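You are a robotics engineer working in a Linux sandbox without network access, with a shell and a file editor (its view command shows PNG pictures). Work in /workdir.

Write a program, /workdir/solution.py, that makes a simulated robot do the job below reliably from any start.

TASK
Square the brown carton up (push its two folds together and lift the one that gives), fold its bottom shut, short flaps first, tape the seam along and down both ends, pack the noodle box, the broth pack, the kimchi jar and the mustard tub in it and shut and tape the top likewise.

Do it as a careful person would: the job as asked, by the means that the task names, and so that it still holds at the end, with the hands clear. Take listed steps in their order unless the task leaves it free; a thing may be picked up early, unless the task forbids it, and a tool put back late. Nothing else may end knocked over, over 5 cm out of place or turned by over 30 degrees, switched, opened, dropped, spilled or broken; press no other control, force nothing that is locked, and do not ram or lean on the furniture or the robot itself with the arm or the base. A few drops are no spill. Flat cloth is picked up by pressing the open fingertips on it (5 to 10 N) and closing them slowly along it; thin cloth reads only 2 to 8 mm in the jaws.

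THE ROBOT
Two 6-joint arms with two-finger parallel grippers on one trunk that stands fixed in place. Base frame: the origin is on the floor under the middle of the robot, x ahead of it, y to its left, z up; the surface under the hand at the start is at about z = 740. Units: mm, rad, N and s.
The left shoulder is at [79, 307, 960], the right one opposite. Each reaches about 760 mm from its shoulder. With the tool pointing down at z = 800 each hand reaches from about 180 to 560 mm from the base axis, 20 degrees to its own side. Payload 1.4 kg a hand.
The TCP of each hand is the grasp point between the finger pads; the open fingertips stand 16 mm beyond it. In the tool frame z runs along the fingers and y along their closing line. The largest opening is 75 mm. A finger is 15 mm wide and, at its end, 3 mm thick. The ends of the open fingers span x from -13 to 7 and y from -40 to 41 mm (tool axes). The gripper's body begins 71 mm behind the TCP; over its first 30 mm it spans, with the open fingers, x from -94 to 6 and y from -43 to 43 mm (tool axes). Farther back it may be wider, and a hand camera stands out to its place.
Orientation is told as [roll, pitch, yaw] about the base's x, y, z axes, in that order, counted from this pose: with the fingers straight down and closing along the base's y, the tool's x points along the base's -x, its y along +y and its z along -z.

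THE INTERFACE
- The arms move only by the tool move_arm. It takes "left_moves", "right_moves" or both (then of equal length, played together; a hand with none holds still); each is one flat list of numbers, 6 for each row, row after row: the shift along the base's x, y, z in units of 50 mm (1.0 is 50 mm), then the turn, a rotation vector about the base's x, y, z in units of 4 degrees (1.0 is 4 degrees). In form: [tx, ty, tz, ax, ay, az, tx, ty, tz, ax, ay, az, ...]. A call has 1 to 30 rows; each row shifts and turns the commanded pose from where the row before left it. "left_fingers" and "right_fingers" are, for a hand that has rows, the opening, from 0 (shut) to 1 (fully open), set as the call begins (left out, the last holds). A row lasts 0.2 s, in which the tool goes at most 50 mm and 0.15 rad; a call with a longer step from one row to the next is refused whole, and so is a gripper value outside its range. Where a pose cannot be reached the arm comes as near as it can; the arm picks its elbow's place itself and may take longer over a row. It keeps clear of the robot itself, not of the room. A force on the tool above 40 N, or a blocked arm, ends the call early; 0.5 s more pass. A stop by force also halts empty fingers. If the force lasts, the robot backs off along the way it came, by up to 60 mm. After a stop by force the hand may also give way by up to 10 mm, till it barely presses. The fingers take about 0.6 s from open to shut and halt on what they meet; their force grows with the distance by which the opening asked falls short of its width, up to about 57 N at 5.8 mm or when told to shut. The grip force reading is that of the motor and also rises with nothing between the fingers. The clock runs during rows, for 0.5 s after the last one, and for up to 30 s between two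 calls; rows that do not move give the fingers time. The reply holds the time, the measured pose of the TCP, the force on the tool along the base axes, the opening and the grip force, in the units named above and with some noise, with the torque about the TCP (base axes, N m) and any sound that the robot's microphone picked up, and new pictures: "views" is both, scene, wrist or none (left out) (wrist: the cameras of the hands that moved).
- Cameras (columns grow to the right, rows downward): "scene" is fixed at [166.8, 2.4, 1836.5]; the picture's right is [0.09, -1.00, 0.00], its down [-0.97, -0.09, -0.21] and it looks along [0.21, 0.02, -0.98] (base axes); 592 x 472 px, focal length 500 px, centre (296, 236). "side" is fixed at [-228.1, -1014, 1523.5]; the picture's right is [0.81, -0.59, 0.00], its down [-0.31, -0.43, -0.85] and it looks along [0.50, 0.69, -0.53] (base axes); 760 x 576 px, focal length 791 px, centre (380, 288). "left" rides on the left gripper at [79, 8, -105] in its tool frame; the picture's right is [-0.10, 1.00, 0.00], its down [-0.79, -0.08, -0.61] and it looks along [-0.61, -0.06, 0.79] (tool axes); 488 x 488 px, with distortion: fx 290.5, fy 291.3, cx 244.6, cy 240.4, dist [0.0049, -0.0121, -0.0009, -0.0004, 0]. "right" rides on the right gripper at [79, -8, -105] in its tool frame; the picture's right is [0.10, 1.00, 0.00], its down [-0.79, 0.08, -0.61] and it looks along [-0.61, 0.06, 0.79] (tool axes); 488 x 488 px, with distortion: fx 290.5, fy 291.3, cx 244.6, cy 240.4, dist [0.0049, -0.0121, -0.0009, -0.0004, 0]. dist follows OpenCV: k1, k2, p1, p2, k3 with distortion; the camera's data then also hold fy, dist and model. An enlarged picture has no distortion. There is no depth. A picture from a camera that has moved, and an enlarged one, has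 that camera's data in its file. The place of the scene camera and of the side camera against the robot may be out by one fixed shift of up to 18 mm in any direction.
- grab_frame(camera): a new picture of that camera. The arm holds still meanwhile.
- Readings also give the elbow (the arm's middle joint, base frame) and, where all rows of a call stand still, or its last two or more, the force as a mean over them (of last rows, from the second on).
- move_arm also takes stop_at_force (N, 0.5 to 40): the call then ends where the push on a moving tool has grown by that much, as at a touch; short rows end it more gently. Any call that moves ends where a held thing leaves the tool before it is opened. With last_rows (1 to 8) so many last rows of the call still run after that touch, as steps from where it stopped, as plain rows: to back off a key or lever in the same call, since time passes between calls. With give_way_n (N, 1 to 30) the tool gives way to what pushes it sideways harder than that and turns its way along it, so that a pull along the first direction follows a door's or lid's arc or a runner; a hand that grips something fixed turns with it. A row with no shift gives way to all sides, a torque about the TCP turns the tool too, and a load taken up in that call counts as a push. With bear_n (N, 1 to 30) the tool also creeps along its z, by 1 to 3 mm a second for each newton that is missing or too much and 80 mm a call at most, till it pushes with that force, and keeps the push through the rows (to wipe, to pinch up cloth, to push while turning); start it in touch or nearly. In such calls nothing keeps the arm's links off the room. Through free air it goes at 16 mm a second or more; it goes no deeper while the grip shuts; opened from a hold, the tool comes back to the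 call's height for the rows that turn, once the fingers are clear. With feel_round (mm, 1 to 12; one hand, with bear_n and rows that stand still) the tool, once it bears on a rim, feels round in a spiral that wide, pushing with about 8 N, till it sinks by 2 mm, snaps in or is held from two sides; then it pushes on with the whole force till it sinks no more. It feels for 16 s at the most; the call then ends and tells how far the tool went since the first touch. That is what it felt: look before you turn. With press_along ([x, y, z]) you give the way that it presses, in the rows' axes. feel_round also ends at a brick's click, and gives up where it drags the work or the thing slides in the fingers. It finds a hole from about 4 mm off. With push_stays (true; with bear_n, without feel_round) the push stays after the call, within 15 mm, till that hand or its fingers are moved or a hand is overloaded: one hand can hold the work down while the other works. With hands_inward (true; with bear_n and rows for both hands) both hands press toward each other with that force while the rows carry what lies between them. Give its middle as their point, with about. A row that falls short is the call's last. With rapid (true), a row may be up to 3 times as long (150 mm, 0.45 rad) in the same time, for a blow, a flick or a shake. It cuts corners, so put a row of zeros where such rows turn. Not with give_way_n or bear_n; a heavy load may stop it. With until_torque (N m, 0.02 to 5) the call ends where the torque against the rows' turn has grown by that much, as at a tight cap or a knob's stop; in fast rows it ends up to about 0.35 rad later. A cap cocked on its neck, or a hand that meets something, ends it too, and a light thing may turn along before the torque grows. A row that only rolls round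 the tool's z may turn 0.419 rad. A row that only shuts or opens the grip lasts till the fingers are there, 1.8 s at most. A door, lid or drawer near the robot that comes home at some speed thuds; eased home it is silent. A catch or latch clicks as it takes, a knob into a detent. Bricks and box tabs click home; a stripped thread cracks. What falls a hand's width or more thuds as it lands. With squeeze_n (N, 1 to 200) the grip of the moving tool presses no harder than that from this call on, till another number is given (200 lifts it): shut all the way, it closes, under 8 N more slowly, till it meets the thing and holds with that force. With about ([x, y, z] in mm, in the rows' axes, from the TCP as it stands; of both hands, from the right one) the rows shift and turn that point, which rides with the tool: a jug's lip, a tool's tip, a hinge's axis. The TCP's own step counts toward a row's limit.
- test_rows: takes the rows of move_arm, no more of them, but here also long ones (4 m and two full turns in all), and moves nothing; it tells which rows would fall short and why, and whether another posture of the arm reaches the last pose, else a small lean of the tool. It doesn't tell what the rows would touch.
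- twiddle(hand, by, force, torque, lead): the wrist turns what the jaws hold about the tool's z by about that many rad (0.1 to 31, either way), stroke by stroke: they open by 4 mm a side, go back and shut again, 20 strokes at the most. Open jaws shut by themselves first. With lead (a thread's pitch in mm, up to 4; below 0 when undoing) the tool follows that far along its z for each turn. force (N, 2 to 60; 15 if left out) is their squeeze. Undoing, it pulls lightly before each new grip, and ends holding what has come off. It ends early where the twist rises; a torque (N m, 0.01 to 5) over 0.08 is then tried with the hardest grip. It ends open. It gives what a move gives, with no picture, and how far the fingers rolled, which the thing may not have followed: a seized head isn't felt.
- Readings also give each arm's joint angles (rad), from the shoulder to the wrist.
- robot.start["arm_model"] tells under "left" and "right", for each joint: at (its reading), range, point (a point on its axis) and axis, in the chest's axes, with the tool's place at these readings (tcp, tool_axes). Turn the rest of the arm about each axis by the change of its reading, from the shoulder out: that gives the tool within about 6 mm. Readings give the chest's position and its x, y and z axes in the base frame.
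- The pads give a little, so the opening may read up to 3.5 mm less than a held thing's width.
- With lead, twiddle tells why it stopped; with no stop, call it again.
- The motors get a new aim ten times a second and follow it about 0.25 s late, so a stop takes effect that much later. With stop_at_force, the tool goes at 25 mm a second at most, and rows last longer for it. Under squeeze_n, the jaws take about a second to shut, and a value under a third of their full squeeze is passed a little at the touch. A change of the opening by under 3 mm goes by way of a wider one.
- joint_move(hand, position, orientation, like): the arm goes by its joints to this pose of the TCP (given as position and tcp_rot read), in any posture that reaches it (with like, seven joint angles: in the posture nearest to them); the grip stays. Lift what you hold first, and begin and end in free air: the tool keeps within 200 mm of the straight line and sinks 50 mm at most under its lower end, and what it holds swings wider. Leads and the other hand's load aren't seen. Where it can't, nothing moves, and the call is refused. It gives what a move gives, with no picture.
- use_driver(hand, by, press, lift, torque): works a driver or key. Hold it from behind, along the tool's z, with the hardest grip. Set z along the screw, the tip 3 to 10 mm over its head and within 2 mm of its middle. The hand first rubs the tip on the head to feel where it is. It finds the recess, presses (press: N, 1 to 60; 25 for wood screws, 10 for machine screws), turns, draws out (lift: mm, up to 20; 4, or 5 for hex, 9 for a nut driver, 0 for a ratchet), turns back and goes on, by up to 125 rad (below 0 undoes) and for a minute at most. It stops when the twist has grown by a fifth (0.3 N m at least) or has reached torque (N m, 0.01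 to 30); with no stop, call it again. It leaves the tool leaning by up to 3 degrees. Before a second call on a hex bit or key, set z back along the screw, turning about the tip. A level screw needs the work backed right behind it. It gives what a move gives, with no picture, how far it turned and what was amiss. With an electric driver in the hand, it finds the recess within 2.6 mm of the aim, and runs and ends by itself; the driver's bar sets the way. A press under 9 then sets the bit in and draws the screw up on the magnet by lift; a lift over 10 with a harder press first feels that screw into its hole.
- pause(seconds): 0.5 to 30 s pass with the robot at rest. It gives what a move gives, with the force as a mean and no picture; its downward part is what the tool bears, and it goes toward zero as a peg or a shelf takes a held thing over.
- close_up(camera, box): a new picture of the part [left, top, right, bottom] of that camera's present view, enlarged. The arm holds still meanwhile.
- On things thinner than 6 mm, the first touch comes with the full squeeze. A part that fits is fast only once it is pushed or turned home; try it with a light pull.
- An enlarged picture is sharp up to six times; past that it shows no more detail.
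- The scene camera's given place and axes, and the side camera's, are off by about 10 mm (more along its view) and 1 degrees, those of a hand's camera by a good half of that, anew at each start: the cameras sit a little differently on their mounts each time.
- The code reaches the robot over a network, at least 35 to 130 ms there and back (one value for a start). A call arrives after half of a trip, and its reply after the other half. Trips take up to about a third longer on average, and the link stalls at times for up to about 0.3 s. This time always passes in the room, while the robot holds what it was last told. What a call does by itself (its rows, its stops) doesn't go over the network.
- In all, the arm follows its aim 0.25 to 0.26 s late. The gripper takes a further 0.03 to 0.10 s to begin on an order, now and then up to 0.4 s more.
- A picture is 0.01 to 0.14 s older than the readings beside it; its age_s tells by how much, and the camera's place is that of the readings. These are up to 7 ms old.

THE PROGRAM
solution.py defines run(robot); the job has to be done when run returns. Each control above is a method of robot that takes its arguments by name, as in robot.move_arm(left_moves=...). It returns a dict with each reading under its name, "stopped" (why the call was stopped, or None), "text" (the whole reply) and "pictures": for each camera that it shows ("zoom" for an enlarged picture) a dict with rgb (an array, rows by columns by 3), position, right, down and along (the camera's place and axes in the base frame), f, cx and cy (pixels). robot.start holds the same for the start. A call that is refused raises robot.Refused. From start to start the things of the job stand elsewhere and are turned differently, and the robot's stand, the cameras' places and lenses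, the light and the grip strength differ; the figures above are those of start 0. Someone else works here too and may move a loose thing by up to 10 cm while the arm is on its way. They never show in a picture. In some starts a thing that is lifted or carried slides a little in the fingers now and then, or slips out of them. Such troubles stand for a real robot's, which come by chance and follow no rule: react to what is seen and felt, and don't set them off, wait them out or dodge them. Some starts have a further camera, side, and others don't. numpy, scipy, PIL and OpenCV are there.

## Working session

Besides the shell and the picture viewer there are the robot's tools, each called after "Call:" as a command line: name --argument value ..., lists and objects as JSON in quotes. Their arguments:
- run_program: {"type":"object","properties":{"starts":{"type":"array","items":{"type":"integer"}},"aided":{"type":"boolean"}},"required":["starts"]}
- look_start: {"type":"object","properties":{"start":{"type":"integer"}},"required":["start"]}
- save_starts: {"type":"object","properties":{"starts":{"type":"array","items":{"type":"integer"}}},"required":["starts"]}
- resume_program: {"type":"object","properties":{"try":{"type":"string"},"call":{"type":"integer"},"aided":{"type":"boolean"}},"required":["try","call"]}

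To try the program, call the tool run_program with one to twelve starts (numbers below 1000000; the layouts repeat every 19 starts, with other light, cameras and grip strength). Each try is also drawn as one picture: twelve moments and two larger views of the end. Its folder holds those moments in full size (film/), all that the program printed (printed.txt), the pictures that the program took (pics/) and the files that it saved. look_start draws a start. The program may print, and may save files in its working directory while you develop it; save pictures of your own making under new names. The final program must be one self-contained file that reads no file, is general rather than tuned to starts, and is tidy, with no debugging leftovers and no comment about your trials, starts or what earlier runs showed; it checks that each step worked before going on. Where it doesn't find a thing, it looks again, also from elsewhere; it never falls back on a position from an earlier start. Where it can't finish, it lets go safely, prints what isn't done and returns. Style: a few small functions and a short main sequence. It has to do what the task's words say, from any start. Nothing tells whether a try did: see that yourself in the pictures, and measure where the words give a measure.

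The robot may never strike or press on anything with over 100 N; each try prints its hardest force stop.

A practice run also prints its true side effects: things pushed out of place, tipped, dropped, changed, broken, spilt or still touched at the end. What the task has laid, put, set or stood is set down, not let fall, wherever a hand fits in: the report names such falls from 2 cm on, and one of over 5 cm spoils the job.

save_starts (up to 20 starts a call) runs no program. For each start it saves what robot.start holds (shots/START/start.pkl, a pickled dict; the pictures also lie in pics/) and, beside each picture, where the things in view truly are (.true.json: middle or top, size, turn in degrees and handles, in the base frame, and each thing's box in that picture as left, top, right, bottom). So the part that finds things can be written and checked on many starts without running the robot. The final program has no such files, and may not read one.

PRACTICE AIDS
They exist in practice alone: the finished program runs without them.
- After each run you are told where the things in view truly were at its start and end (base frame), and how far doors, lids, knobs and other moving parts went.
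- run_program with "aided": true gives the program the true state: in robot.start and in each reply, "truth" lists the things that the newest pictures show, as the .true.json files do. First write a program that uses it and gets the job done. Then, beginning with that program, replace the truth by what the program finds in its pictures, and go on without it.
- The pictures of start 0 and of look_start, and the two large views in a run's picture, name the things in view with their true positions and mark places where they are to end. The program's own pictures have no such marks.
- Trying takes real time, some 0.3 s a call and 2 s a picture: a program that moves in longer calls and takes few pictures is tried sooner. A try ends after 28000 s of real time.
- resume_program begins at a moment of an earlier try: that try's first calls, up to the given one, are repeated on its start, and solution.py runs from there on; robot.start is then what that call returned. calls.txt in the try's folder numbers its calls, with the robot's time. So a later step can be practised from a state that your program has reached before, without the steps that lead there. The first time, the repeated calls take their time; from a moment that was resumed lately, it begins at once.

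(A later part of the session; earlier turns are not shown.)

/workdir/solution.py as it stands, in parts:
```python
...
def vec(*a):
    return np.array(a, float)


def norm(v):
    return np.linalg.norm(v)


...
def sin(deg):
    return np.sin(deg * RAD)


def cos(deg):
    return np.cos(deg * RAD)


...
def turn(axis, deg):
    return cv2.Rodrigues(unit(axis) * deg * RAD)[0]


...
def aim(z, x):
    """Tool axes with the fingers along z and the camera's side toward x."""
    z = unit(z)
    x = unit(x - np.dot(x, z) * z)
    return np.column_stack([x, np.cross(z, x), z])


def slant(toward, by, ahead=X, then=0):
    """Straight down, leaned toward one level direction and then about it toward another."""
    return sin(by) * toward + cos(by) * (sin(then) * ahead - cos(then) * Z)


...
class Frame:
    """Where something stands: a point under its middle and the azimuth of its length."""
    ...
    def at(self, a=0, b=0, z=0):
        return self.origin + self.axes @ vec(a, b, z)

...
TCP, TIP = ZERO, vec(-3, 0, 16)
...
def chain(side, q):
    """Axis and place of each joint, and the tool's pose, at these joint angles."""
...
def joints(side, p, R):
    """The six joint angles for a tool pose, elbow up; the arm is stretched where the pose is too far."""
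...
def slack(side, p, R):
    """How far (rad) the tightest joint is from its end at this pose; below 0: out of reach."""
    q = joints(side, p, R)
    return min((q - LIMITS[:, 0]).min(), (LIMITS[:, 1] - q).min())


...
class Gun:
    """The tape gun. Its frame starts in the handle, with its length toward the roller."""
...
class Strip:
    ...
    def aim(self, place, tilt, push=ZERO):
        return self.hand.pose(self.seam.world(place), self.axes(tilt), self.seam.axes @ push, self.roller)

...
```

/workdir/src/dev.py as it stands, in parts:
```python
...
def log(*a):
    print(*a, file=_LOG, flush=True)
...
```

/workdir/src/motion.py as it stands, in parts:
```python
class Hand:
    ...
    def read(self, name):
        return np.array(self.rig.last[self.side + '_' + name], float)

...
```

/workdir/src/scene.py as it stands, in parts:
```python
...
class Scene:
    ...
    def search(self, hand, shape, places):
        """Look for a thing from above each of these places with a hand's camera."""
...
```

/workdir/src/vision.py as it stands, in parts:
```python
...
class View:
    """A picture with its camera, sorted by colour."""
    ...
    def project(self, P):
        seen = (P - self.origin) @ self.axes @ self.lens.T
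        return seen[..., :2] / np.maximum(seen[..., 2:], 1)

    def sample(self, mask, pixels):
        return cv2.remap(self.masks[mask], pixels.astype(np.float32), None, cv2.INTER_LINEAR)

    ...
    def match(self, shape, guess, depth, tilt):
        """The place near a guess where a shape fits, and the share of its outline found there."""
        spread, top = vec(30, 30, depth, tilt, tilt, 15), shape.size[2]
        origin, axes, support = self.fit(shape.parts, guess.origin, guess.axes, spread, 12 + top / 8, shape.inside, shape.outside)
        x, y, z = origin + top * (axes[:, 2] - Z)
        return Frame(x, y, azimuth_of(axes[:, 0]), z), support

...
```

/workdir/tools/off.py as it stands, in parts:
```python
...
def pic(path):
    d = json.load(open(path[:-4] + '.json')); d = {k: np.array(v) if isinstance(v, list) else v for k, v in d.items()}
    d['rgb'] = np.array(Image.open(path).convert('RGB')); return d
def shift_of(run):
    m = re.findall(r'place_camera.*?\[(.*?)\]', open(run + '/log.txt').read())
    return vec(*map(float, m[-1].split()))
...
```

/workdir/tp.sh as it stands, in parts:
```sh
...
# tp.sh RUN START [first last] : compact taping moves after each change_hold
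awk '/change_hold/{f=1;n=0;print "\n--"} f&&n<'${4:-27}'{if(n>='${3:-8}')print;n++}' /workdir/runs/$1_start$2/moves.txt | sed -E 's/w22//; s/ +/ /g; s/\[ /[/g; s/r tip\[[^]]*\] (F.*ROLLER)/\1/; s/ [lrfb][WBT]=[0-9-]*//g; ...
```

```bash
cd /workdir && cat tools/off.py | head -50; cat > /tmp/h2.py <<'E'
import runpy, numpy as np
g=runpy.run_path('/workdir/solution.py'); globals().update(g)
def left_points(P,Q):
    q=joints('left',P-Q@TIP,Q); hinges,(p,R)=chain('left',q)
    pts=[];  # (point, radius)
    for x in np.linspace(-98,4,8):
        for y in (-43,0,43):
            for z in (-85,-62): pts.append((p+R@vec(x,y,z),0,'body'))
    for z in np.linspace(-190,-85,6): pts.append((p+R@vec(-44,0,z),28,'cyl'))
    for s in (-1,1):
        for x,z,t in ((5,16,2.5),(5,-10,7.5),(-31,-10,7.5),(5,-55,24),(-96,-50,24)): pts.append((p+R@vec(x,s*(20+t),z),0,'fing'))
    pts.append((p+R@vec(80,0,-122),24,'cam'))
    ax,pl=hinges[4]
    for d in (0,25,53): pts.append((pl-ax*d,32,'j5'))
    for k in np.linspace(0,1,4): pts.append((hinges[3][1]*k+pl*(1-k),35,'j4'))
    for k in np.linspace(0,1,8): pts.append((hinges[3][1]*k+hinges[2][1]*(1-k),35,'fore'))
    return pts
def gap(seam,pts,along,tilt,z=13.5):
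    length, side = -cos(tilt) * Z - sin(tilt) * seam.along, sin(tilt) * Z - cos(tilt) * seam.along
    G=np.column_stack([length,side,np.cross(length,side)]); O=seam.at(along,0,z)-G@Gun.ROLLER
    best=(1e9,'')
    for p,r,n in pts:
        l=(p-O)@G
        d=np.hypot(max(np.hypot(l[0]-130,l[1]-26)-54,0),max(abs(l[2]-29)-29,0))-r
        d2=np.linalg.norm(np.maximum(abs(l-vec(190,-10,29))-vec(55,35,29),0))-r
        d3=np.linalg.norm(np.maximum(abs(l-vec(8,0,29))-vec(65,13,13),0))-r
        best=min(best,(d,n),(d2,n+'2'),(d3,n+'3'))
    return best
for name,seam in (('29',Frame(396,-178,151,927)),('34',Frame(393,-174,143,927)),('39',Frame(405,-160,147,927)),('38',Frame(401,-170,146,927)),('26ok',Frame(403,-170,144,927)),('32ok',Frame(398,-170,145,927)),('31',Frame(428,-152,148,927)),('top',Frame(400,-168,146,855)),('top31',Frame(430,-145,146,855))):
    out=[]
    for a,b,t in ((-35,-14,40),(-35,-40,40),(-35,-28,48),(-50,-25,48),(-60,-20,48)):
        P=seam.at(a,b)
        az=next((az for az in range(-95,-40,5) if slack('left',P-aim(slant(turn(Z,az)@X,46),-turn(Z,az)@X)@TIP,aim(slant(turn(Z,az)@X,46),-turn(Z,az)@X))>0.06),None)
        if az is None: out.append('none'); continue
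        w=turn(Z,az)@X; pts=left_points(P,aim(slant(w,46),-w))
        gs=min(gap(seam,pts,al,t) for al in (55,68,83,97))
        out.append('%d: %.0f %s'%(az,*gs))
    print(name,' | '.join(out))
E
cd /tmp/chk && python3 /tmp/h2.py
```

```text
# offline helpers: exec solution sources without dev part
import sys, os, json, glob, re, pickle
import numpy as np, cv2
from PIL import Image
_src = ''.join(open('/workdir/src/%s.py' % n).read() for n in 'kin motion vision scene goods carton tape main'.split())
exec(compile(_src, 'sol', 'exec'))
np.set_printoptions(precision=1, suppress=True, linewidth=200)
def pic(path):
    d = json.load(open(path[:-4] + '.json')); d = {k: np.array(v) if isinstance(v, list) else v for k, v in d.items()}
    d['rgb'] = np.array(Image.open(path).convert('RGB')); return d
def shift_of(run):
    m = re.findall(r'place_camera.*?\[(.*?)\]', open(run + '/log.txt').read())
    return vec(*map(float, m[-1].split()))
def view_of(run, k=-1, cam='scene', shift=None):
    p = sorted(glob.glob(run + '/pics/*%s.png' % cam))[k]; d = pic(p)
    v = View(d, (shift_of(run) if shift is None else shift) if cam == 'scene' else ZERO)
    v.rgb = d['rgb'] if d.get('dist') is None else cv2.undistort(d['rgb'], v.lens, np.array(d['dist'], float)); return v
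def draw(v, shape, f, mask=None, half=130, scale=2):
    im = v.rgb[..., ::-1].copy()
    if mask: im = (im * (0.35 + 0.65 * v.masks[mask][..., None]) + 60 * v.masks[mask][..., None]).clip(0, 255).astype(np.uint8)
    im = cv2.resize(im, None, fx=scale, fy=scale)
    for u in v.project(v.outline([f.world(p) for p in shape.parts])[0]): cv2.circle(im, (int((u[0] + .5) * scale), int((u[1] + .5) * scale)), 1, (255, 0, 255), -1)
    c = (v.project(f.at(z=shape.size[2] / 2)) * scale).astype(int); h = half * scale
    im = cv2.copyMakeBorder(im, h, h, h, h, cv2.BORDER_CONSTANT)
    return im[c[1]:c[1] + 2 * h, c[0]:c[0] + 2 * h]
def montage(ims, cols, out='/workdir/view/a.png'):
    ims = ims + [ims[0] * 0] * (-len(ims) % cols)
    cv2.imwrite(out, np.vstack([np.hstack(ims[i:i + cols]) for i in range(0, len(ims), cols)]))
def show(f): return 'F(%.0f,%.0f,%.0f|%.1f)' % (*f.origin, f.azimuth) if f else None
29 -90: 1 body2 | -95: 13 fing2 | -95: 18 body2 | -85: 14 body2 | -80: 8 fing2
34 -95: 1 body2 | -95: 11 body | -95: 11 body2 | -85: 5 body2 | -80: 1 body2
39 -95: 2 body2 | -95: 12 body | -95: 15 body2 | -85: 10 body2 | -80: 3 fing2
38 -90: 1 body2 | -90: 11 body | -90: 9 body2 | -85: 8 body2 | -80: 2 fing2
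26ok -90: 0 body2 | -90: 10 body | -90: 7 body2 | -85: 6 body2 | -75: 0 body2
32ok -95: 1 body2 | -95: 11 body | -95: 13 body2 | -85: 7 body2 | -80: 1 fing2
31 -85: 0 body2 | -90: 11 body | -90: 11 body2 | -80: 5 body2 | -75: 1 body2
top -95: 1 body2 | -95: 12 body | -95: 14 body2 | -95: 18 body2 | -90: 12 body2
top31 -95: 1 body2 | -95: 12 body | -95: 14 body2 | -90: 14 body2 | -85: 8 fing2
```

```bash
cd /tmp/chk && python3 - <<'E'
exec(open('/tmp/h2.py').read().split("for name,seam in")[0].replace('s*(20+t)','s*(W+t)').replace("abs(l-vec(190,-10,29))-vec(55,35,29)","abs(l-vec(200,-12,29))-vec(45,30,27)"))
seams=(Frame(396,-178,151,927),Frame(393,-174,143,927),Frame(403,-170,144,927),Frame(428,-152,148,927),Frame(400,-168,146,855),Frame(430,-145,146,855))
for W in (0,20):
 for lean in (46,54):
  for roll in ((-70,-50,-30,0,30) if W==0 else (0,-15)):
    for a,b,t in ((-35,-12,48),(-45,-22,48)):
        out=[]
        for seam in seams:
            P=seam.at(a,b)
            def ax(az):
                w=turn(Z,az)@X; z=slant(w,lean); return turn(z,roll)@aim(z,-w)
            az=next((az for az in range(-110,-40,5) if slack('left',P-ax(az)@TIP,ax(az))>0.06),None)
            if az is None: out.append('none'); continue
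            pts=left_points(P,ax(az))
            gs=min(gap(seam,pts,al,t) for al in (55,68,83,97))
            low=min(p[2]-r-seam.origin[2] for p,r,n in pts if n!='fing')
            out.append('%d: %2.0f %s'%(az,*gs))
        print(W,lean,roll,(a,b),'low %.0f'%low,' | '.join(out))
E
```

```text
0 46 -70 (-35, -12) low 23 -85: 14 cam | -90:  7 cam | -85: -2 cam | -80: -5 cam | -95: 25 fing2 | -90: 14 cam
0 46 -70 (-45, -22) low 23 -85: 24 cam | -85:  5 cam | -80: -4 cam | -80:  5 cam | -90: 24 cam | -85: 12 cam
0 46 -50 (-35, -12) low 27 -85: 15 fing2 | -85: 12 fing2 | -85: 12 fing2 | -80: 12 fing2 | -95: 18 fing2 | -90: 15 fing2
0 46 -50 (-45, -22) low 27 -80: 23 fing2 | -85: 22 fing2 | -80: 19 fing2 | -75: 17 cam2 | -90: 27 fing2 | -85: 23 fing2
0 46 -30 (-35, -12) low 20 -85:  6 body2 | -85:  5 fing2 | -85:  5 body2 | -80:  5 fing2 | -95:  9 body2 | -90:  6 body2
0 46 -30 (-45, -22) low 20 -85: 16 body2 | -85: 12 body2 | -80: 12 body2 | -80: 12 body2 | -90: 16 body2 | -85: 13 body2
0 46 0 (-35, -12) low 12 -90:  9 body2 | -95:  5 body2 | -90:  1 body2 | -85:  0 body2 | -100: 13 body2 | -100: 13 body2
0 46 0 (-45, -22) low 12 -90: 20 body2 | -90: 11 body2 | -85:  7 body2 | -85: 11 body2 | -100: 24 body2 | -95: 20 body2
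0 46 30 (-35, -12) low 20 -100:  0 body | -100:  0 body | -100:  0 body | -95:  0 body | -110:  0 body | -105:  0 body
0 46 30 (-45, -22) low 20 -95:  0 body | -100:  0 body | -95:  0 body | -90:  0 body | -105:  0 body | -100:  0 body
0 54 -70 (-35, -12) low 11 -95: 27 fing2 | -95: 22 fing2 | -95: 22 fing2 | -90: 22 fing2 | -100: 27 fing2 | -95: 24 fing2
0 54 -70 (-45, -22) low 11 -90: 36 fing2 | -95: 34 fing2 | -90: 29 cam2 | -90: 34 fing2 | -95: 36 fing2 | -95: 36 fing2
0 54 -50 (-35, -12) low 14 -95: 21 body2 | -95: 15 body2 | -95: 16 body2 | -90: 15 body2 | -100: 21 body2 | -95: 17 body2
0 54 -50 (-45, -22) low 14 -90: 28 body2 | -95: 26 body2 | -90: 23 body2 | -85: 22 body2 | -95: 28 body2 | -95: 28 body2
0 54 -30 (-35, -12) low -1 -95: 18 body2 | -95:  9 body2 | -95: 10 body2 | -90:  9 body2 | -105: 23 body2 | -100: 18 body2
0 54 -30 (-45, -22) low -1 -95: 29 body2 | -95: 20 body2 | -90: 15 body2 | -90: 20 body2 | -100: 29 body2 | -95: 23 body2
0 54 0 (-35, -12) low -10 -100: 19 body2 | -100: 11 body2 | -100: 12 body2 | -95: 11 body2 | -110: 23 body | -105: 19 body2
0 54 0 (-45, -22) low -10 -100: 31 body2 | -100: 23 body2 | -95: 18 body2 | -95: 23 body2 | -105: 31 body2 | -100: 26 body2
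0 54 30 (-35, -12) low -1 -110:  0 body | -110:  0 body | -105:  0 body | -105:  0 body | -110:  0 body | -110:  0 body
0 54 30 (-45, -22) low -1 -105:  4 body | -105:  4 body | -105:  4 body | -100:  4 body | -110:  4 body | -105:  4 body
20 46 0 (-35, -12) low 12 -90:  9 body2 | -95:  5 body2 | -90:  1 body2 | -85:  0 body2 | -100: 13 body2 | -100: 13 body2
20 46 0 (-45, -22) low 12 -90: 20 body2 | -90: 11 body2 | -85:  7 body2 | -85: 11 body2 | -100: 24 body2 | -95: 20 body2
20 46 -15 (-35, -12) low 14 -90:  6 fing2 | -90:  0 fing2 | -85:  0 body2 | -85:  0 fing2 | -100: 11 fing2 | -95:  6 fing2
20 46 -15 (-45, -22) low 14 -85: 10 fing2 | -85:  1 fing2 | -85:  2 fing2 | -80:  1 fing2 | -95: 16 fing2 | -90: 10 fing2
20 54 0 (-35, -12) low -10 -100: 19 body2 | -100: 11 body2 | -100: 12 body2 | -95: 11 body2 | -110: 20 fing2 | -105: 19 body2
20 54 0 (-45, -22) low -10 -100: 30 fing2 | -100: 23 body2 | -95: 18 body2 | -95: 23 body2 | -105: 30 fing2 | -100: 26 body2
20 54 -15 (-35, -12) low -8 -100: 22 body2 | -100: 14 body2 | -100: 15 body2 | -95: 14 body2 | -105: 22 body2 | -100: 17 body2
20 54 -15 (-45, -22) low -8 -95: 27 fing2 | -95: 18 fing2 | -95: 19 fing2 | -90: 18 fing2 | -100: 27 fing2 | -100: 27 fing2
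```

```bash
cd /workdir && cat tools/dry.py; cat /tmp/p3.py; cat exp/steps2.py; cat ed.py
```

```text
# dry run: how far pose() has to leave the wanted orientation, over stations
exec(open('/workdir/tools/off.py').read())
import traceback, collections
ROWS = set(); WORST = collections.OrderedDict()
class Robot:
    Refused = KeyError
    def __init__(s):
        s.pose = {side: chain(side, vec(sg * 1.1, -0.25, 1.65, 1.35, 0, 0))[1] for side, sg in (('left', 1), ('right', -1))}
        s.start = s.reply()
    def reply(s):
        d = {'text': 'heard: rip rip snap', 'stopped': None, 't': 0}
        for side, (p, R) in s.pose.items():
            d[side + '_position'] = p; d[side + '_tcp_rot'] = Rotation.from_matrix(R @ DOWN.T).as_euler('xyz'); d[side + '_grip_width'] = 22
        return d
    def move_arm(s, **k):
        if 'hands_inward' in k: ROWS.add(len(k['left_moves']) // 6)
        for side in s.pose:
            p, R = s.pose[side]
            for r in np.reshape(k.get(side + '_moves', []), (-1, 6)):
                p, R = p + 50 * r[:3], cv2.Rodrigues(r[3:] * 4 * RAD)[0] @ R
            s.pose[side] = p, R
        return s.reply()
    def pause(s, **k): return s.reply()
_pose = Hand.pose
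def pose(self, P, R, push=ZERO, point=TIP):
    out = _pose(self, P, R, push, point)
    st = [f for f in traceback.extract_stack() if f.filename == 'sol']
    if st[-1].name in ('sync',): return out
    q = posture(self.side, P, R, point); hinges, (p, Q) = chain(self.side, q)
    forces = [(P, push), (p + Q @ self.centre, self.weight * Z)]
    bend = vec(*[sum(axis @ np.cross(at - place, f) for at, f in forces) for axis, place in hinges]) / STIFFNESS
    q0 = joints(self.side, P - R @ point, R) + bend
    p, Q = chain(self.side, posture(self.side, P, R, point, bend))[1]
    a, e = norm(rotvec(Q @ R.T)) / RAD, norm(p + Q @ point - P)
    key = next(f for f in st[::-1] if f.name in TOPS); key = '%s:%d %s' % (key.name, key.lineno - FIRST[key.name], self.side[0])
    j = int(np.argmin(np.minimum(q0 - LIMITS[:, 0], LIMITS[:, 1] - q0)))
    if a > WORST.get(key, (LIM,))[0]: WORST[key] = (a, e, j + 1)
    return out
Hand.pose = pose
LIM = 4
TOPS = 'stand_up fold_short_flaps fold_long_flaps swivel lay_down take put_down hold_both_flaps change_hold line_up up_first_end onto_top along_top down_last_end cut withdraw tape square_up pry drag pack'.split()
FIRST = {}
for i, l in enumerate(_src.split('\n')):
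    m = re.match(r'\s*def (\w+)', l)
    if m: FIRST[m[1]] = i + 1
def check(c, m): pass
def clear(*a, **k): pass
Hand.bear = lambda s, P, R, push, point=TIP, tries=6: (s.go(s.pose(P, R, push, point)), P + 12 * unit(push))[1]
def find_carton(self, likely=None, *o):
    self.rig.park(); self.state = likely or self.state; return self.carton
Scene.find_carton = find_carton; Scene.shows_tape = lambda s: True
def trial(x, y, err=0, steps='stand short long tape lay stand2 short2 long2 tape2'):
    WORST.clear()
    sc = Scene(Rig(Robot())); sc.station = Frame(x, y, 90); sc.carton = sc.station
    gun = sc.gun = Gun.__new__(Gun); gun.scene, gun.hand = sc, sc.rig.right
    gun.home = Frame(x - 30, y - 340); gun.place = gun.ready_place()
    def seize(grip):
        gun.grip = grip; gun.hand.go(gun.lying(gun.place, grip, 0)); gun.hand.weight, gun.hand.centre = 3.8, grip[1].T @ (gun.WEIGHT_AT - grip[0])
    gun.seize = seize
    def turn_(scene, h, az, f):
        swivel(scene, h, scene.station.moved(by=az + err - 90), f)
    globals()['turn_to'] = turn_
    todo = dict(stand=lambda: stand_up(sc, UPTURNED), short=lambda: fold_short_flaps(sc, UPTURNED), long=lambda: fold_long_flaps(sc, UPTURNED), tape=lambda: tape(sc, UPTURNED, 6),
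                lay=lambda: lay_down(sc), stand2=lambda: stand_up(sc, UPRIGHT), short2=lambda: fold_short_flaps(sc, UPRIGHT), long2=lambda: fold_long_flaps(sc, UPRIGHT), tape2=lambda: tape(sc, UPRIGHT, 9))
    out = []
    for s in steps.split():
        WORST.clear(); todo[s]()
        if WORST: out.append('  %-7s ' % s + '; '.join('%s %.0f°%s J%d' % (k, a, ' %.0fmm' % e if e > 2 else '', j) for k, (a, e, j) in WORST.items()))
    print((x, y, err), round(azimuth_of(SHOULDER['left'] - sc.station.origin) + 19)); print('\n'.join(out))
if __name__ == '__main__':
    for x, y in ((370, -190), (400, -170), (430, -147), (400, -100)):
        for e in (-4, 4): trial(x, y, e)
    print(sorted(ROWS))
exec(open('/workdir/tools/off.py').read())
ims=[]
for run in sorted(glob.glob('runs/06[6-9]*')):
    L=open(run+'/log.txt').read().split('\n')
    fs=sorted(glob.glob(run+'/pics/*scene.png')); boxes=sorted(glob.glob(run+'/s*_box.jpg'),key=lambda p:int(os.path.basename(p)[1:].split('_')[0]))
    small=None; n=0; step=0
    for i,l in enumerate(L):
        if 'SAVED step' in l: step=int(l.split()[-1])
        if 'find_carton' in l and '->' in l:
            n+=1
            f=re.search(r"F\((.*?),(.*?),.*?\|(.*?)\) h(\d+)",l)
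            if not f or n>len(boxes): continue
            h=int(f[4]); box=Frame(*map(float,f.groups()[:3]))
            if (h in (190,119) and (step in (5,7,14) or 'find_carton (' in l)) and 'rT' not in l or h==119:
                if small is None: small=[cv2.GaussianBlur(cv2.imread(p),(0,0),2).astype(int) for p in fs]
                ref=cv2.GaussianBlur(cv2.resize(cv2.imread(boxes[n-1]),small[0].shape[1::-1],interpolation=cv2.INTER_AREA),(0,0),2).astype(int)
                e=[np.abs(s-ref).mean() if s.shape==ref.shape else 99 for s in small]; k=int(np.argmin(e))
                if e[k]>3: continue
                v=view_of(run,k)
                P=box.world(np.array([[(a,b,h) for a in range(-100,101,10)] for b in (-12,0,12)],float))
                P2=box.world(np.array([[(a,b,h) for a in range(-100,101,10)] for b in (-50,50)],float))
                r,g,b=np.log(v.rgb.astype(np.float32)+12).transpose(2,0,1); v.masks['w']=(r-b)/2
                s=v.sample('tape',v.project(P)).mean(); w1,w2=(np.median(v.sample('w',v.project(Q))) for Q in (P,P2))
                print(run[5:],step,h,'%.2f  warm %.2f %.2f'%(s,w1,w2))
                im=draw(v,standing(h)[1],box,half=80,scale=2).copy(); cv2.putText(im,'%s %d %.2f'%(run[5:],step,s),(5,20),0,.6,(0,0,255),2); ims.append(im)
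montage(ims,6)
def _ends(scene):
    if int(os.getcwd().split('start')[-1]) % 3 == 1:
        try: photograph_ends(scene)
        except Exception as e: log('ends failed', e); back_off(scene)
run = stepper(after={13: _ends})
import sys
def sub(f, a, b, n=1):
    p='/workdir/src/'+f+'.py'; s=open(p).read()
    assert s.count(a)>=1, ('missing', f, a[:60])
    assert n==0 or s.count(a)==n, ('count', s.count(a), a[:60])
    open(p,'w').write(s.replace(a,b))
def between(f, a, z, b):
    p='/workdir/src/'+f+'.py'; s=open(p).read(); i=s.index(a); j=s.index(z,i) if z else len(s)
    open(p,'w').write(s[:i]+b+s[j:])
```

```bash
cd /workdir && ls runs/070_start28/pics | head -8; grep -n grab runs/070_start28/calls.txt | head -4 | cut -c1-150; grep -c grab runs/070_start28/calls.txt; ls runs/070_start28/pics/*.png | wc -l; grep -h "shows_tape" runs/070_*/log.txt | wc -l
```

```text
000_left.json
000_left.png
000_right.json
000_right.png
000_scene.json
000_scene.png
000_side.json
000_side.png
2:2 3.4 s grab_frame
5:5 10.7 s grab_frame
8:8 17.9 s grab_frame
10:10 21.2 s grab_frame
30
34
20
```

```bash
cd /workdir && ls runs/070_start28/pics/*.png | tail -31 | head -6; cat > tools/boxset.py <<'E'
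# builds a list of scene pictures with the carton's fitted frame and state
exec(open('/workdir/tools/off.py').read())
def boxset(pattern):
    out=[]
    for run in sorted(glob.glob('/workdir/runs/'+pattern)):
        grabs=[int(l.split()[0]) for l in open(run+'/calls.txt') if 'grab_frame' in l]
        pics=[p for p in sorted(glob.glob(run+'/pics/*.png')) if not os.path.basename(p).startswith('000')]
        if len(pics)!=len(grabs): print('skip',run,len(pics),len(grabs)); continue
        step=0; last=None
        for l in open(run+'/log.txt'):
            if 'SAVED step' in l: step=int(l.split()[-1])
            m=re.match(r' *(\d+)#(\d+) find_carton',l)
            if not m or int(m[2]) not in grabs: continue
            f=re.search(r"F\((.*?),(.*?),.*?\|(.*?)\) h(\d+) misfit ([\d. ]*)",l)
            if f: last=Frame(*map(float,f.groups()[:3]))
            out.append(dict(run=run,step=step,t=int(m[1]),pic=pics[grabs.index(int(m[2]))],box=last,h=f and int(f[4]),misfit=f and f[5],first=pics[2]))
    return out
def view_for(e):
    d=pic(e['pic']); v=View(d,shift_of(e['run'])); v.rgb=d['rgb']; return v
E
cat > /tmp/g1.py <<'E'
exec(open('/workdir/tools/boxset.py').read())
S=boxset('06[89]_*')+boxset('070_*')
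ims=[]
for e in S:
    if e['h'] in (190,119,None) and e['step'] in (5,6,13,14,15) or (e['h']==190 and e['step']==7 and e['t']%3==0):
        v=view_for(e); h=e['h'] or 190
        r,g,b=np.log(cv2.GaussianBlur(v.rgb.astype(np.float32),(0,0),0.7)+12).transpose(2,0,1); v.masks['light']=(r+g+b)/3
        P=v.project(np.array([[e['box'].at(a,b,h) for a in range(-90,91,10)] for b in (0,-50,50)]))
        w=v.sample('warmth',P); l=v.sample('light',P)
        dw=w[0]-w[1:].mean(0); dl=l[0]-l[1:].max(0); 
        print(e['run'][-11:],e['step'],e['t'],h,e['misfit'],'dw20 %.2f dl20 %.2f dl80 %.2f max20 %.2f sides %.2f sd %.2f %.2f'%(np.percentile(dw,20),np.percentile(dl,20),np.percentile(dl,80),np.percentile(np.maximum(dw,dl),20),abs(l[1]-l[2]).mean(),l[1:].std(1).max(),l[0].std()))
E
python3 /tmp/g1.py | sed 's/_start/ /' | awk '{k=$1" "$2" "$3; if (c[k]++<3) print}' | cut -c1-110
```

```text
runs/070_start28/pics/000_side.png
runs/070_start28/pics/002_scene.png
runs/070_start28/pics/006_scene.png
runs/070_start28/pics/010_scene.png
runs/070_start28/pics/012_right.png
runs/070_start28/pics/018_left.pngTraceback (most recent call last):
  File "/tmp/g1.py", line 8, in <module>
    P=v.project(np.array([[e['box'].at(a,b,h) for a in range(-90,91,10)] for b in (0,-50,50)]))
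                           ^^^^^^^^^^^
AttributeError: 'NoneType' object has no attribute 'at'
```

```bash
cd /workdir && sed -i "s/if e\['h'\] in (190,119,None) and/if e['box'] and e['h'] in (190,119,None) and/" /tmp/g1.py && python3 /tmp/g1.py | sed 's/_start/ /' | awk '{k=$1" "$2" "$3; if (c[k]++<2) print}' | cut -c1-110
```

```text
069 21 5 464 190 3.4 3.8  dw20 0.26 dl20 -0.27 dl80 -0.24 max20 0.26 sides 0.08 sd 0.01 0.02
069 21 6 488 190 3.4  dw20 0.27 dl20 -0.26 dl80 -0.23 max20 0.27 sides 0.05 sd 0.04 0.02
069 22 5 424 190 2.4 2.9  dw20 0.28 dl20 -0.30 dl80 -0.25 max20 0.28 sides 0.08 sd 0.02 0.02
069 22 6 448 190 3.4  dw20 0.29 dl20 -0.30 dl80 -0.26 max20 0.29 sides 0.08 sd 0.03 0.02
069 22 14 1047 119 2.1 2.9  dw20 0.28 dl20 -0.27 dl80 -0.23 max20 0.28 sides 0.03 sd 0.02 0.02
069 26 5 418 190 1.3 2.0  dw20 0.19 dl20 -0.27 dl80 -0.16 max20 0.19 sides 0.07 sd 0.01 0.06
069 26 6 442 190 1.7  dw20 0.26 dl20 -0.25 dl80 -0.22 max20 0.26 sides 0.06 sd 0.03 0.02
069 26 6 463 190 4.0 1.4  dw20 -0.05 dl20 -0.51 dl80 0.25 max20 0.07 sides 0.48 sd 0.75 0.77
069 28 5 429 190 None dw20 -0.14 dl20 0.16 dl80 0.22 max20 0.16 sides 0.04 sd 0.01 0.02
069 29 5 499 190 2.8 4.0  dw20 0.27 dl20 -0.26 dl80 -0.23 max20 0.27 sides 0.07 sd 0.01 0.02
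069 29 6 523 190 3.0  dw20 0.28 dl20 -0.26 dl80 -0.23 max20 0.28 sides 0.05 sd 0.03 0.01
069 29 6 543 190 2.9  dw20 0.28 dl20 -0.26 dl80 -0.23 max20 0.28 sides 0.05 sd 0.03 0.01
069 29 7 591 190 3.2 5.7  dw20 -0.00 dl20 -1.02 dl80 -0.24 max20 -0.00 sides 0.66 sd 0.73 0.69
069 31 5 593 190 2.1 2.9  dw20 0.21 dl20 -0.29 dl80 -0.17 max20 0.21 sides 0.05 sd 0.02 0.06
069 31 6 617 190 2.5  dw20 0.24 dl20 -0.24 dl80 -0.21 max20 0.24 sides 0.07 sd 0.02 0.01
069 31 6 639 190 4.9 3.0  dw20 -0.04 dl20 -1.16 dl80 -0.13 max20 -0.04 sides 0.79 sd 0.77 0.78
070 21 5 458 190 4.0  dw20 0.25 dl20 -0.28 dl80 -0.23 max20 0.25 sides 0.08 sd 0.01 0.03
070 21 5 480 190 3.8  dw20 0.25 dl20 -0.27 dl80 -0.23 max20 0.25 sides 0.09 sd 0.01 0.02
070 25 5 397 190 2.4  dw20 0.25 dl20 -0.29 dl80 -0.20 max20 0.25 sides 0.04 sd 0.01 0.05
070 25 6 420 190 2.2  dw20 0.26 dl20 -0.27 dl80 -0.23 max20 0.26 sides 0.04 sd 0.02 0.01
070 25 6 438 190 2.4  dw20 0.27 dl20 -0.28 dl80 -0.22 max20 0.27 sides 0.04 sd 0.02 0.02
070 25 7 513 190 2.9  dw20 -0.03 dl20 -0.80 dl80 0.13 max20 0.01 sides 0.55 sd 0.64 0.67
070 26 5 414 190 1.3  dw20 0.19 dl20 -0.28 dl80 -0.16 max20 0.19 sides 0.07 sd 0.02 0.06
070 26 6 438 190 1.7  dw20 0.25 dl20 -0.26 dl80 -0.22 max20 0.25 sides 0.07 sd 0.03 0.01
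070 26 6 484 190 1.4 3.3  dw20 -0.02 dl20 -0.95 dl80 0.02 max20 -0.01 sides 0.57 sd 0.72 0.74
070 26 13 1050 119 1.1  dw20 0.20 dl20 -0.24 dl80 -0.17 max20 0.20 sides 0.03 sd 0.02 0.05
070 28 5 424 190 8.5  dw20 -0.14 dl20 0.17 dl80 0.21 max20 0.17 sides 0.04 sd 0.01 0.02
070 28 5 426 190 8.5 8.5  dw20 -0.14 dl20 0.17 dl80 0.21 max20 0.17 sides 0.04 sd 0.01 0.02
070 29 5 420 190 3.1  dw20 0.20 dl20 -0.26 dl80 -0.22 max20 0.20 sides 0.06 sd 0.01 0.04
070 29 5 443 190 3.1  dw20 0.18 dl20 -0.26 dl80 -0.17 max20 0.18 sides 0.06 sd 0.01 0.07
070 31 5 434 190 1.6  dw20 0.19 dl20 -0.28 dl80 -0.13 max20 0.19 sides 0.04 sd 0.02 0.07
070 31 6 458 190 2.5  dw20 0.25 dl20 -0.25 dl80 -0.22 max20 0.25 sides 0.07 sd 0.02 0.01
070 31 6 503 190 2.1 3.6  dw20 -0.01 dl20 -1.26 dl80 -0.10 max20 -0.01 sides 0.59 sd 0.76 0.73
070 31 7 630 190 2.1  dw20 -0.01 dl20 -1.25 dl80 -0.11 max20 -0.01 sides 0.61 sd 0.77 0.73
070 31 7 660 190 2.0  dw20 -0.01 dl20 -1.25 dl80 -0.10 max20 -0.01 sides 0.60 sd 0.77 0.73
070 32 5 418 190 7.2  dw20 -0.18 dl20 0.18 dl80 0.30 max20 0.18 sides 0.04 sd 0.03 0.07
070 32 5 440 190 7.3  dw20 -0.19 dl20 0.19 dl80 0.30 max20 0.19 sides 0.06 sd 0.03 0.07
070 33 5 376 190 5.0  dw20 -0.16 dl20 -2.35 dl80 -0.76 max20 -0.16 sides 0.46 sd 0.43 0.76
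070 33 5 400 190 2.7  dw20 -0.04 dl20 -2.27 dl80 -0.45 max20 -0.04 sides 0.85 sd 0.89 0.89
070 34 5 436 190 1.7  dw20 0.19 dl20 -0.28 dl80 -0.22 max20 0.19 sides 0.06 sd 0.02 0.03
070 34 5 561 190 1.8  dw20 0.18 dl20 -0.29 dl80 -0.22 max20 0.18 sides 0.06 sd 0.01 0.04
070 34 6 708 190 1.6  dw20 0.17 dl20 -0.26 dl80 -0.21 max20 0.17 sides 0.07 sd 0.03 0.05
070 34 6 727 190 1.5  dw20 0.13 dl20 -0.27 dl80 -0.14 max20 0.13 sides 0.07 sd 0.02 0.09
070 35 5 424 190 0.9  dw20 0.31 dl20 -0.30 dl80 -0.28 max20 0.31 sides 0.08 sd 0.01 0.01
070 35 6 448 190 1.5  dw20 0.30 dl20 -0.30 dl80 -0.27 max20 0.30 sides 0.08 sd 0.03 0.02
070 35 6 467 190 1.5  dw20 0.30 dl20 -0.30 dl80 -0.26 max20 0.30 sides 0.08 sd 0.03 0.02
070 35 7 585 190 1.7  dw20 -0.02 dl20 -0.55 dl80 0.20 max20 0.02 sides 0.35 sd 0.47 0.42
070 38 5 490 190 0.9  dw20 0.07 dl20 -0.13 dl80 -0.08 max20 0.07 sides 0.07 sd 0.01 0.02
070 38 5 492 190 0.9  dw20 0.07 dl20 -0.13 dl80 -0.08 max20 0.07 sides 0.07 sd 0.01 0.02
070 39 5 489 190 1.4  dw20 0.13 dl20 -0.26 dl80 -0.14 max20 0.13 sides 0.04 sd 0.01 0.09
070 39 5 512 190 1.6  dw20 0.13 dl20 -0.28 dl80 -0.14 max20 0.14 sides 0.06 sd 0.02 0.10
```

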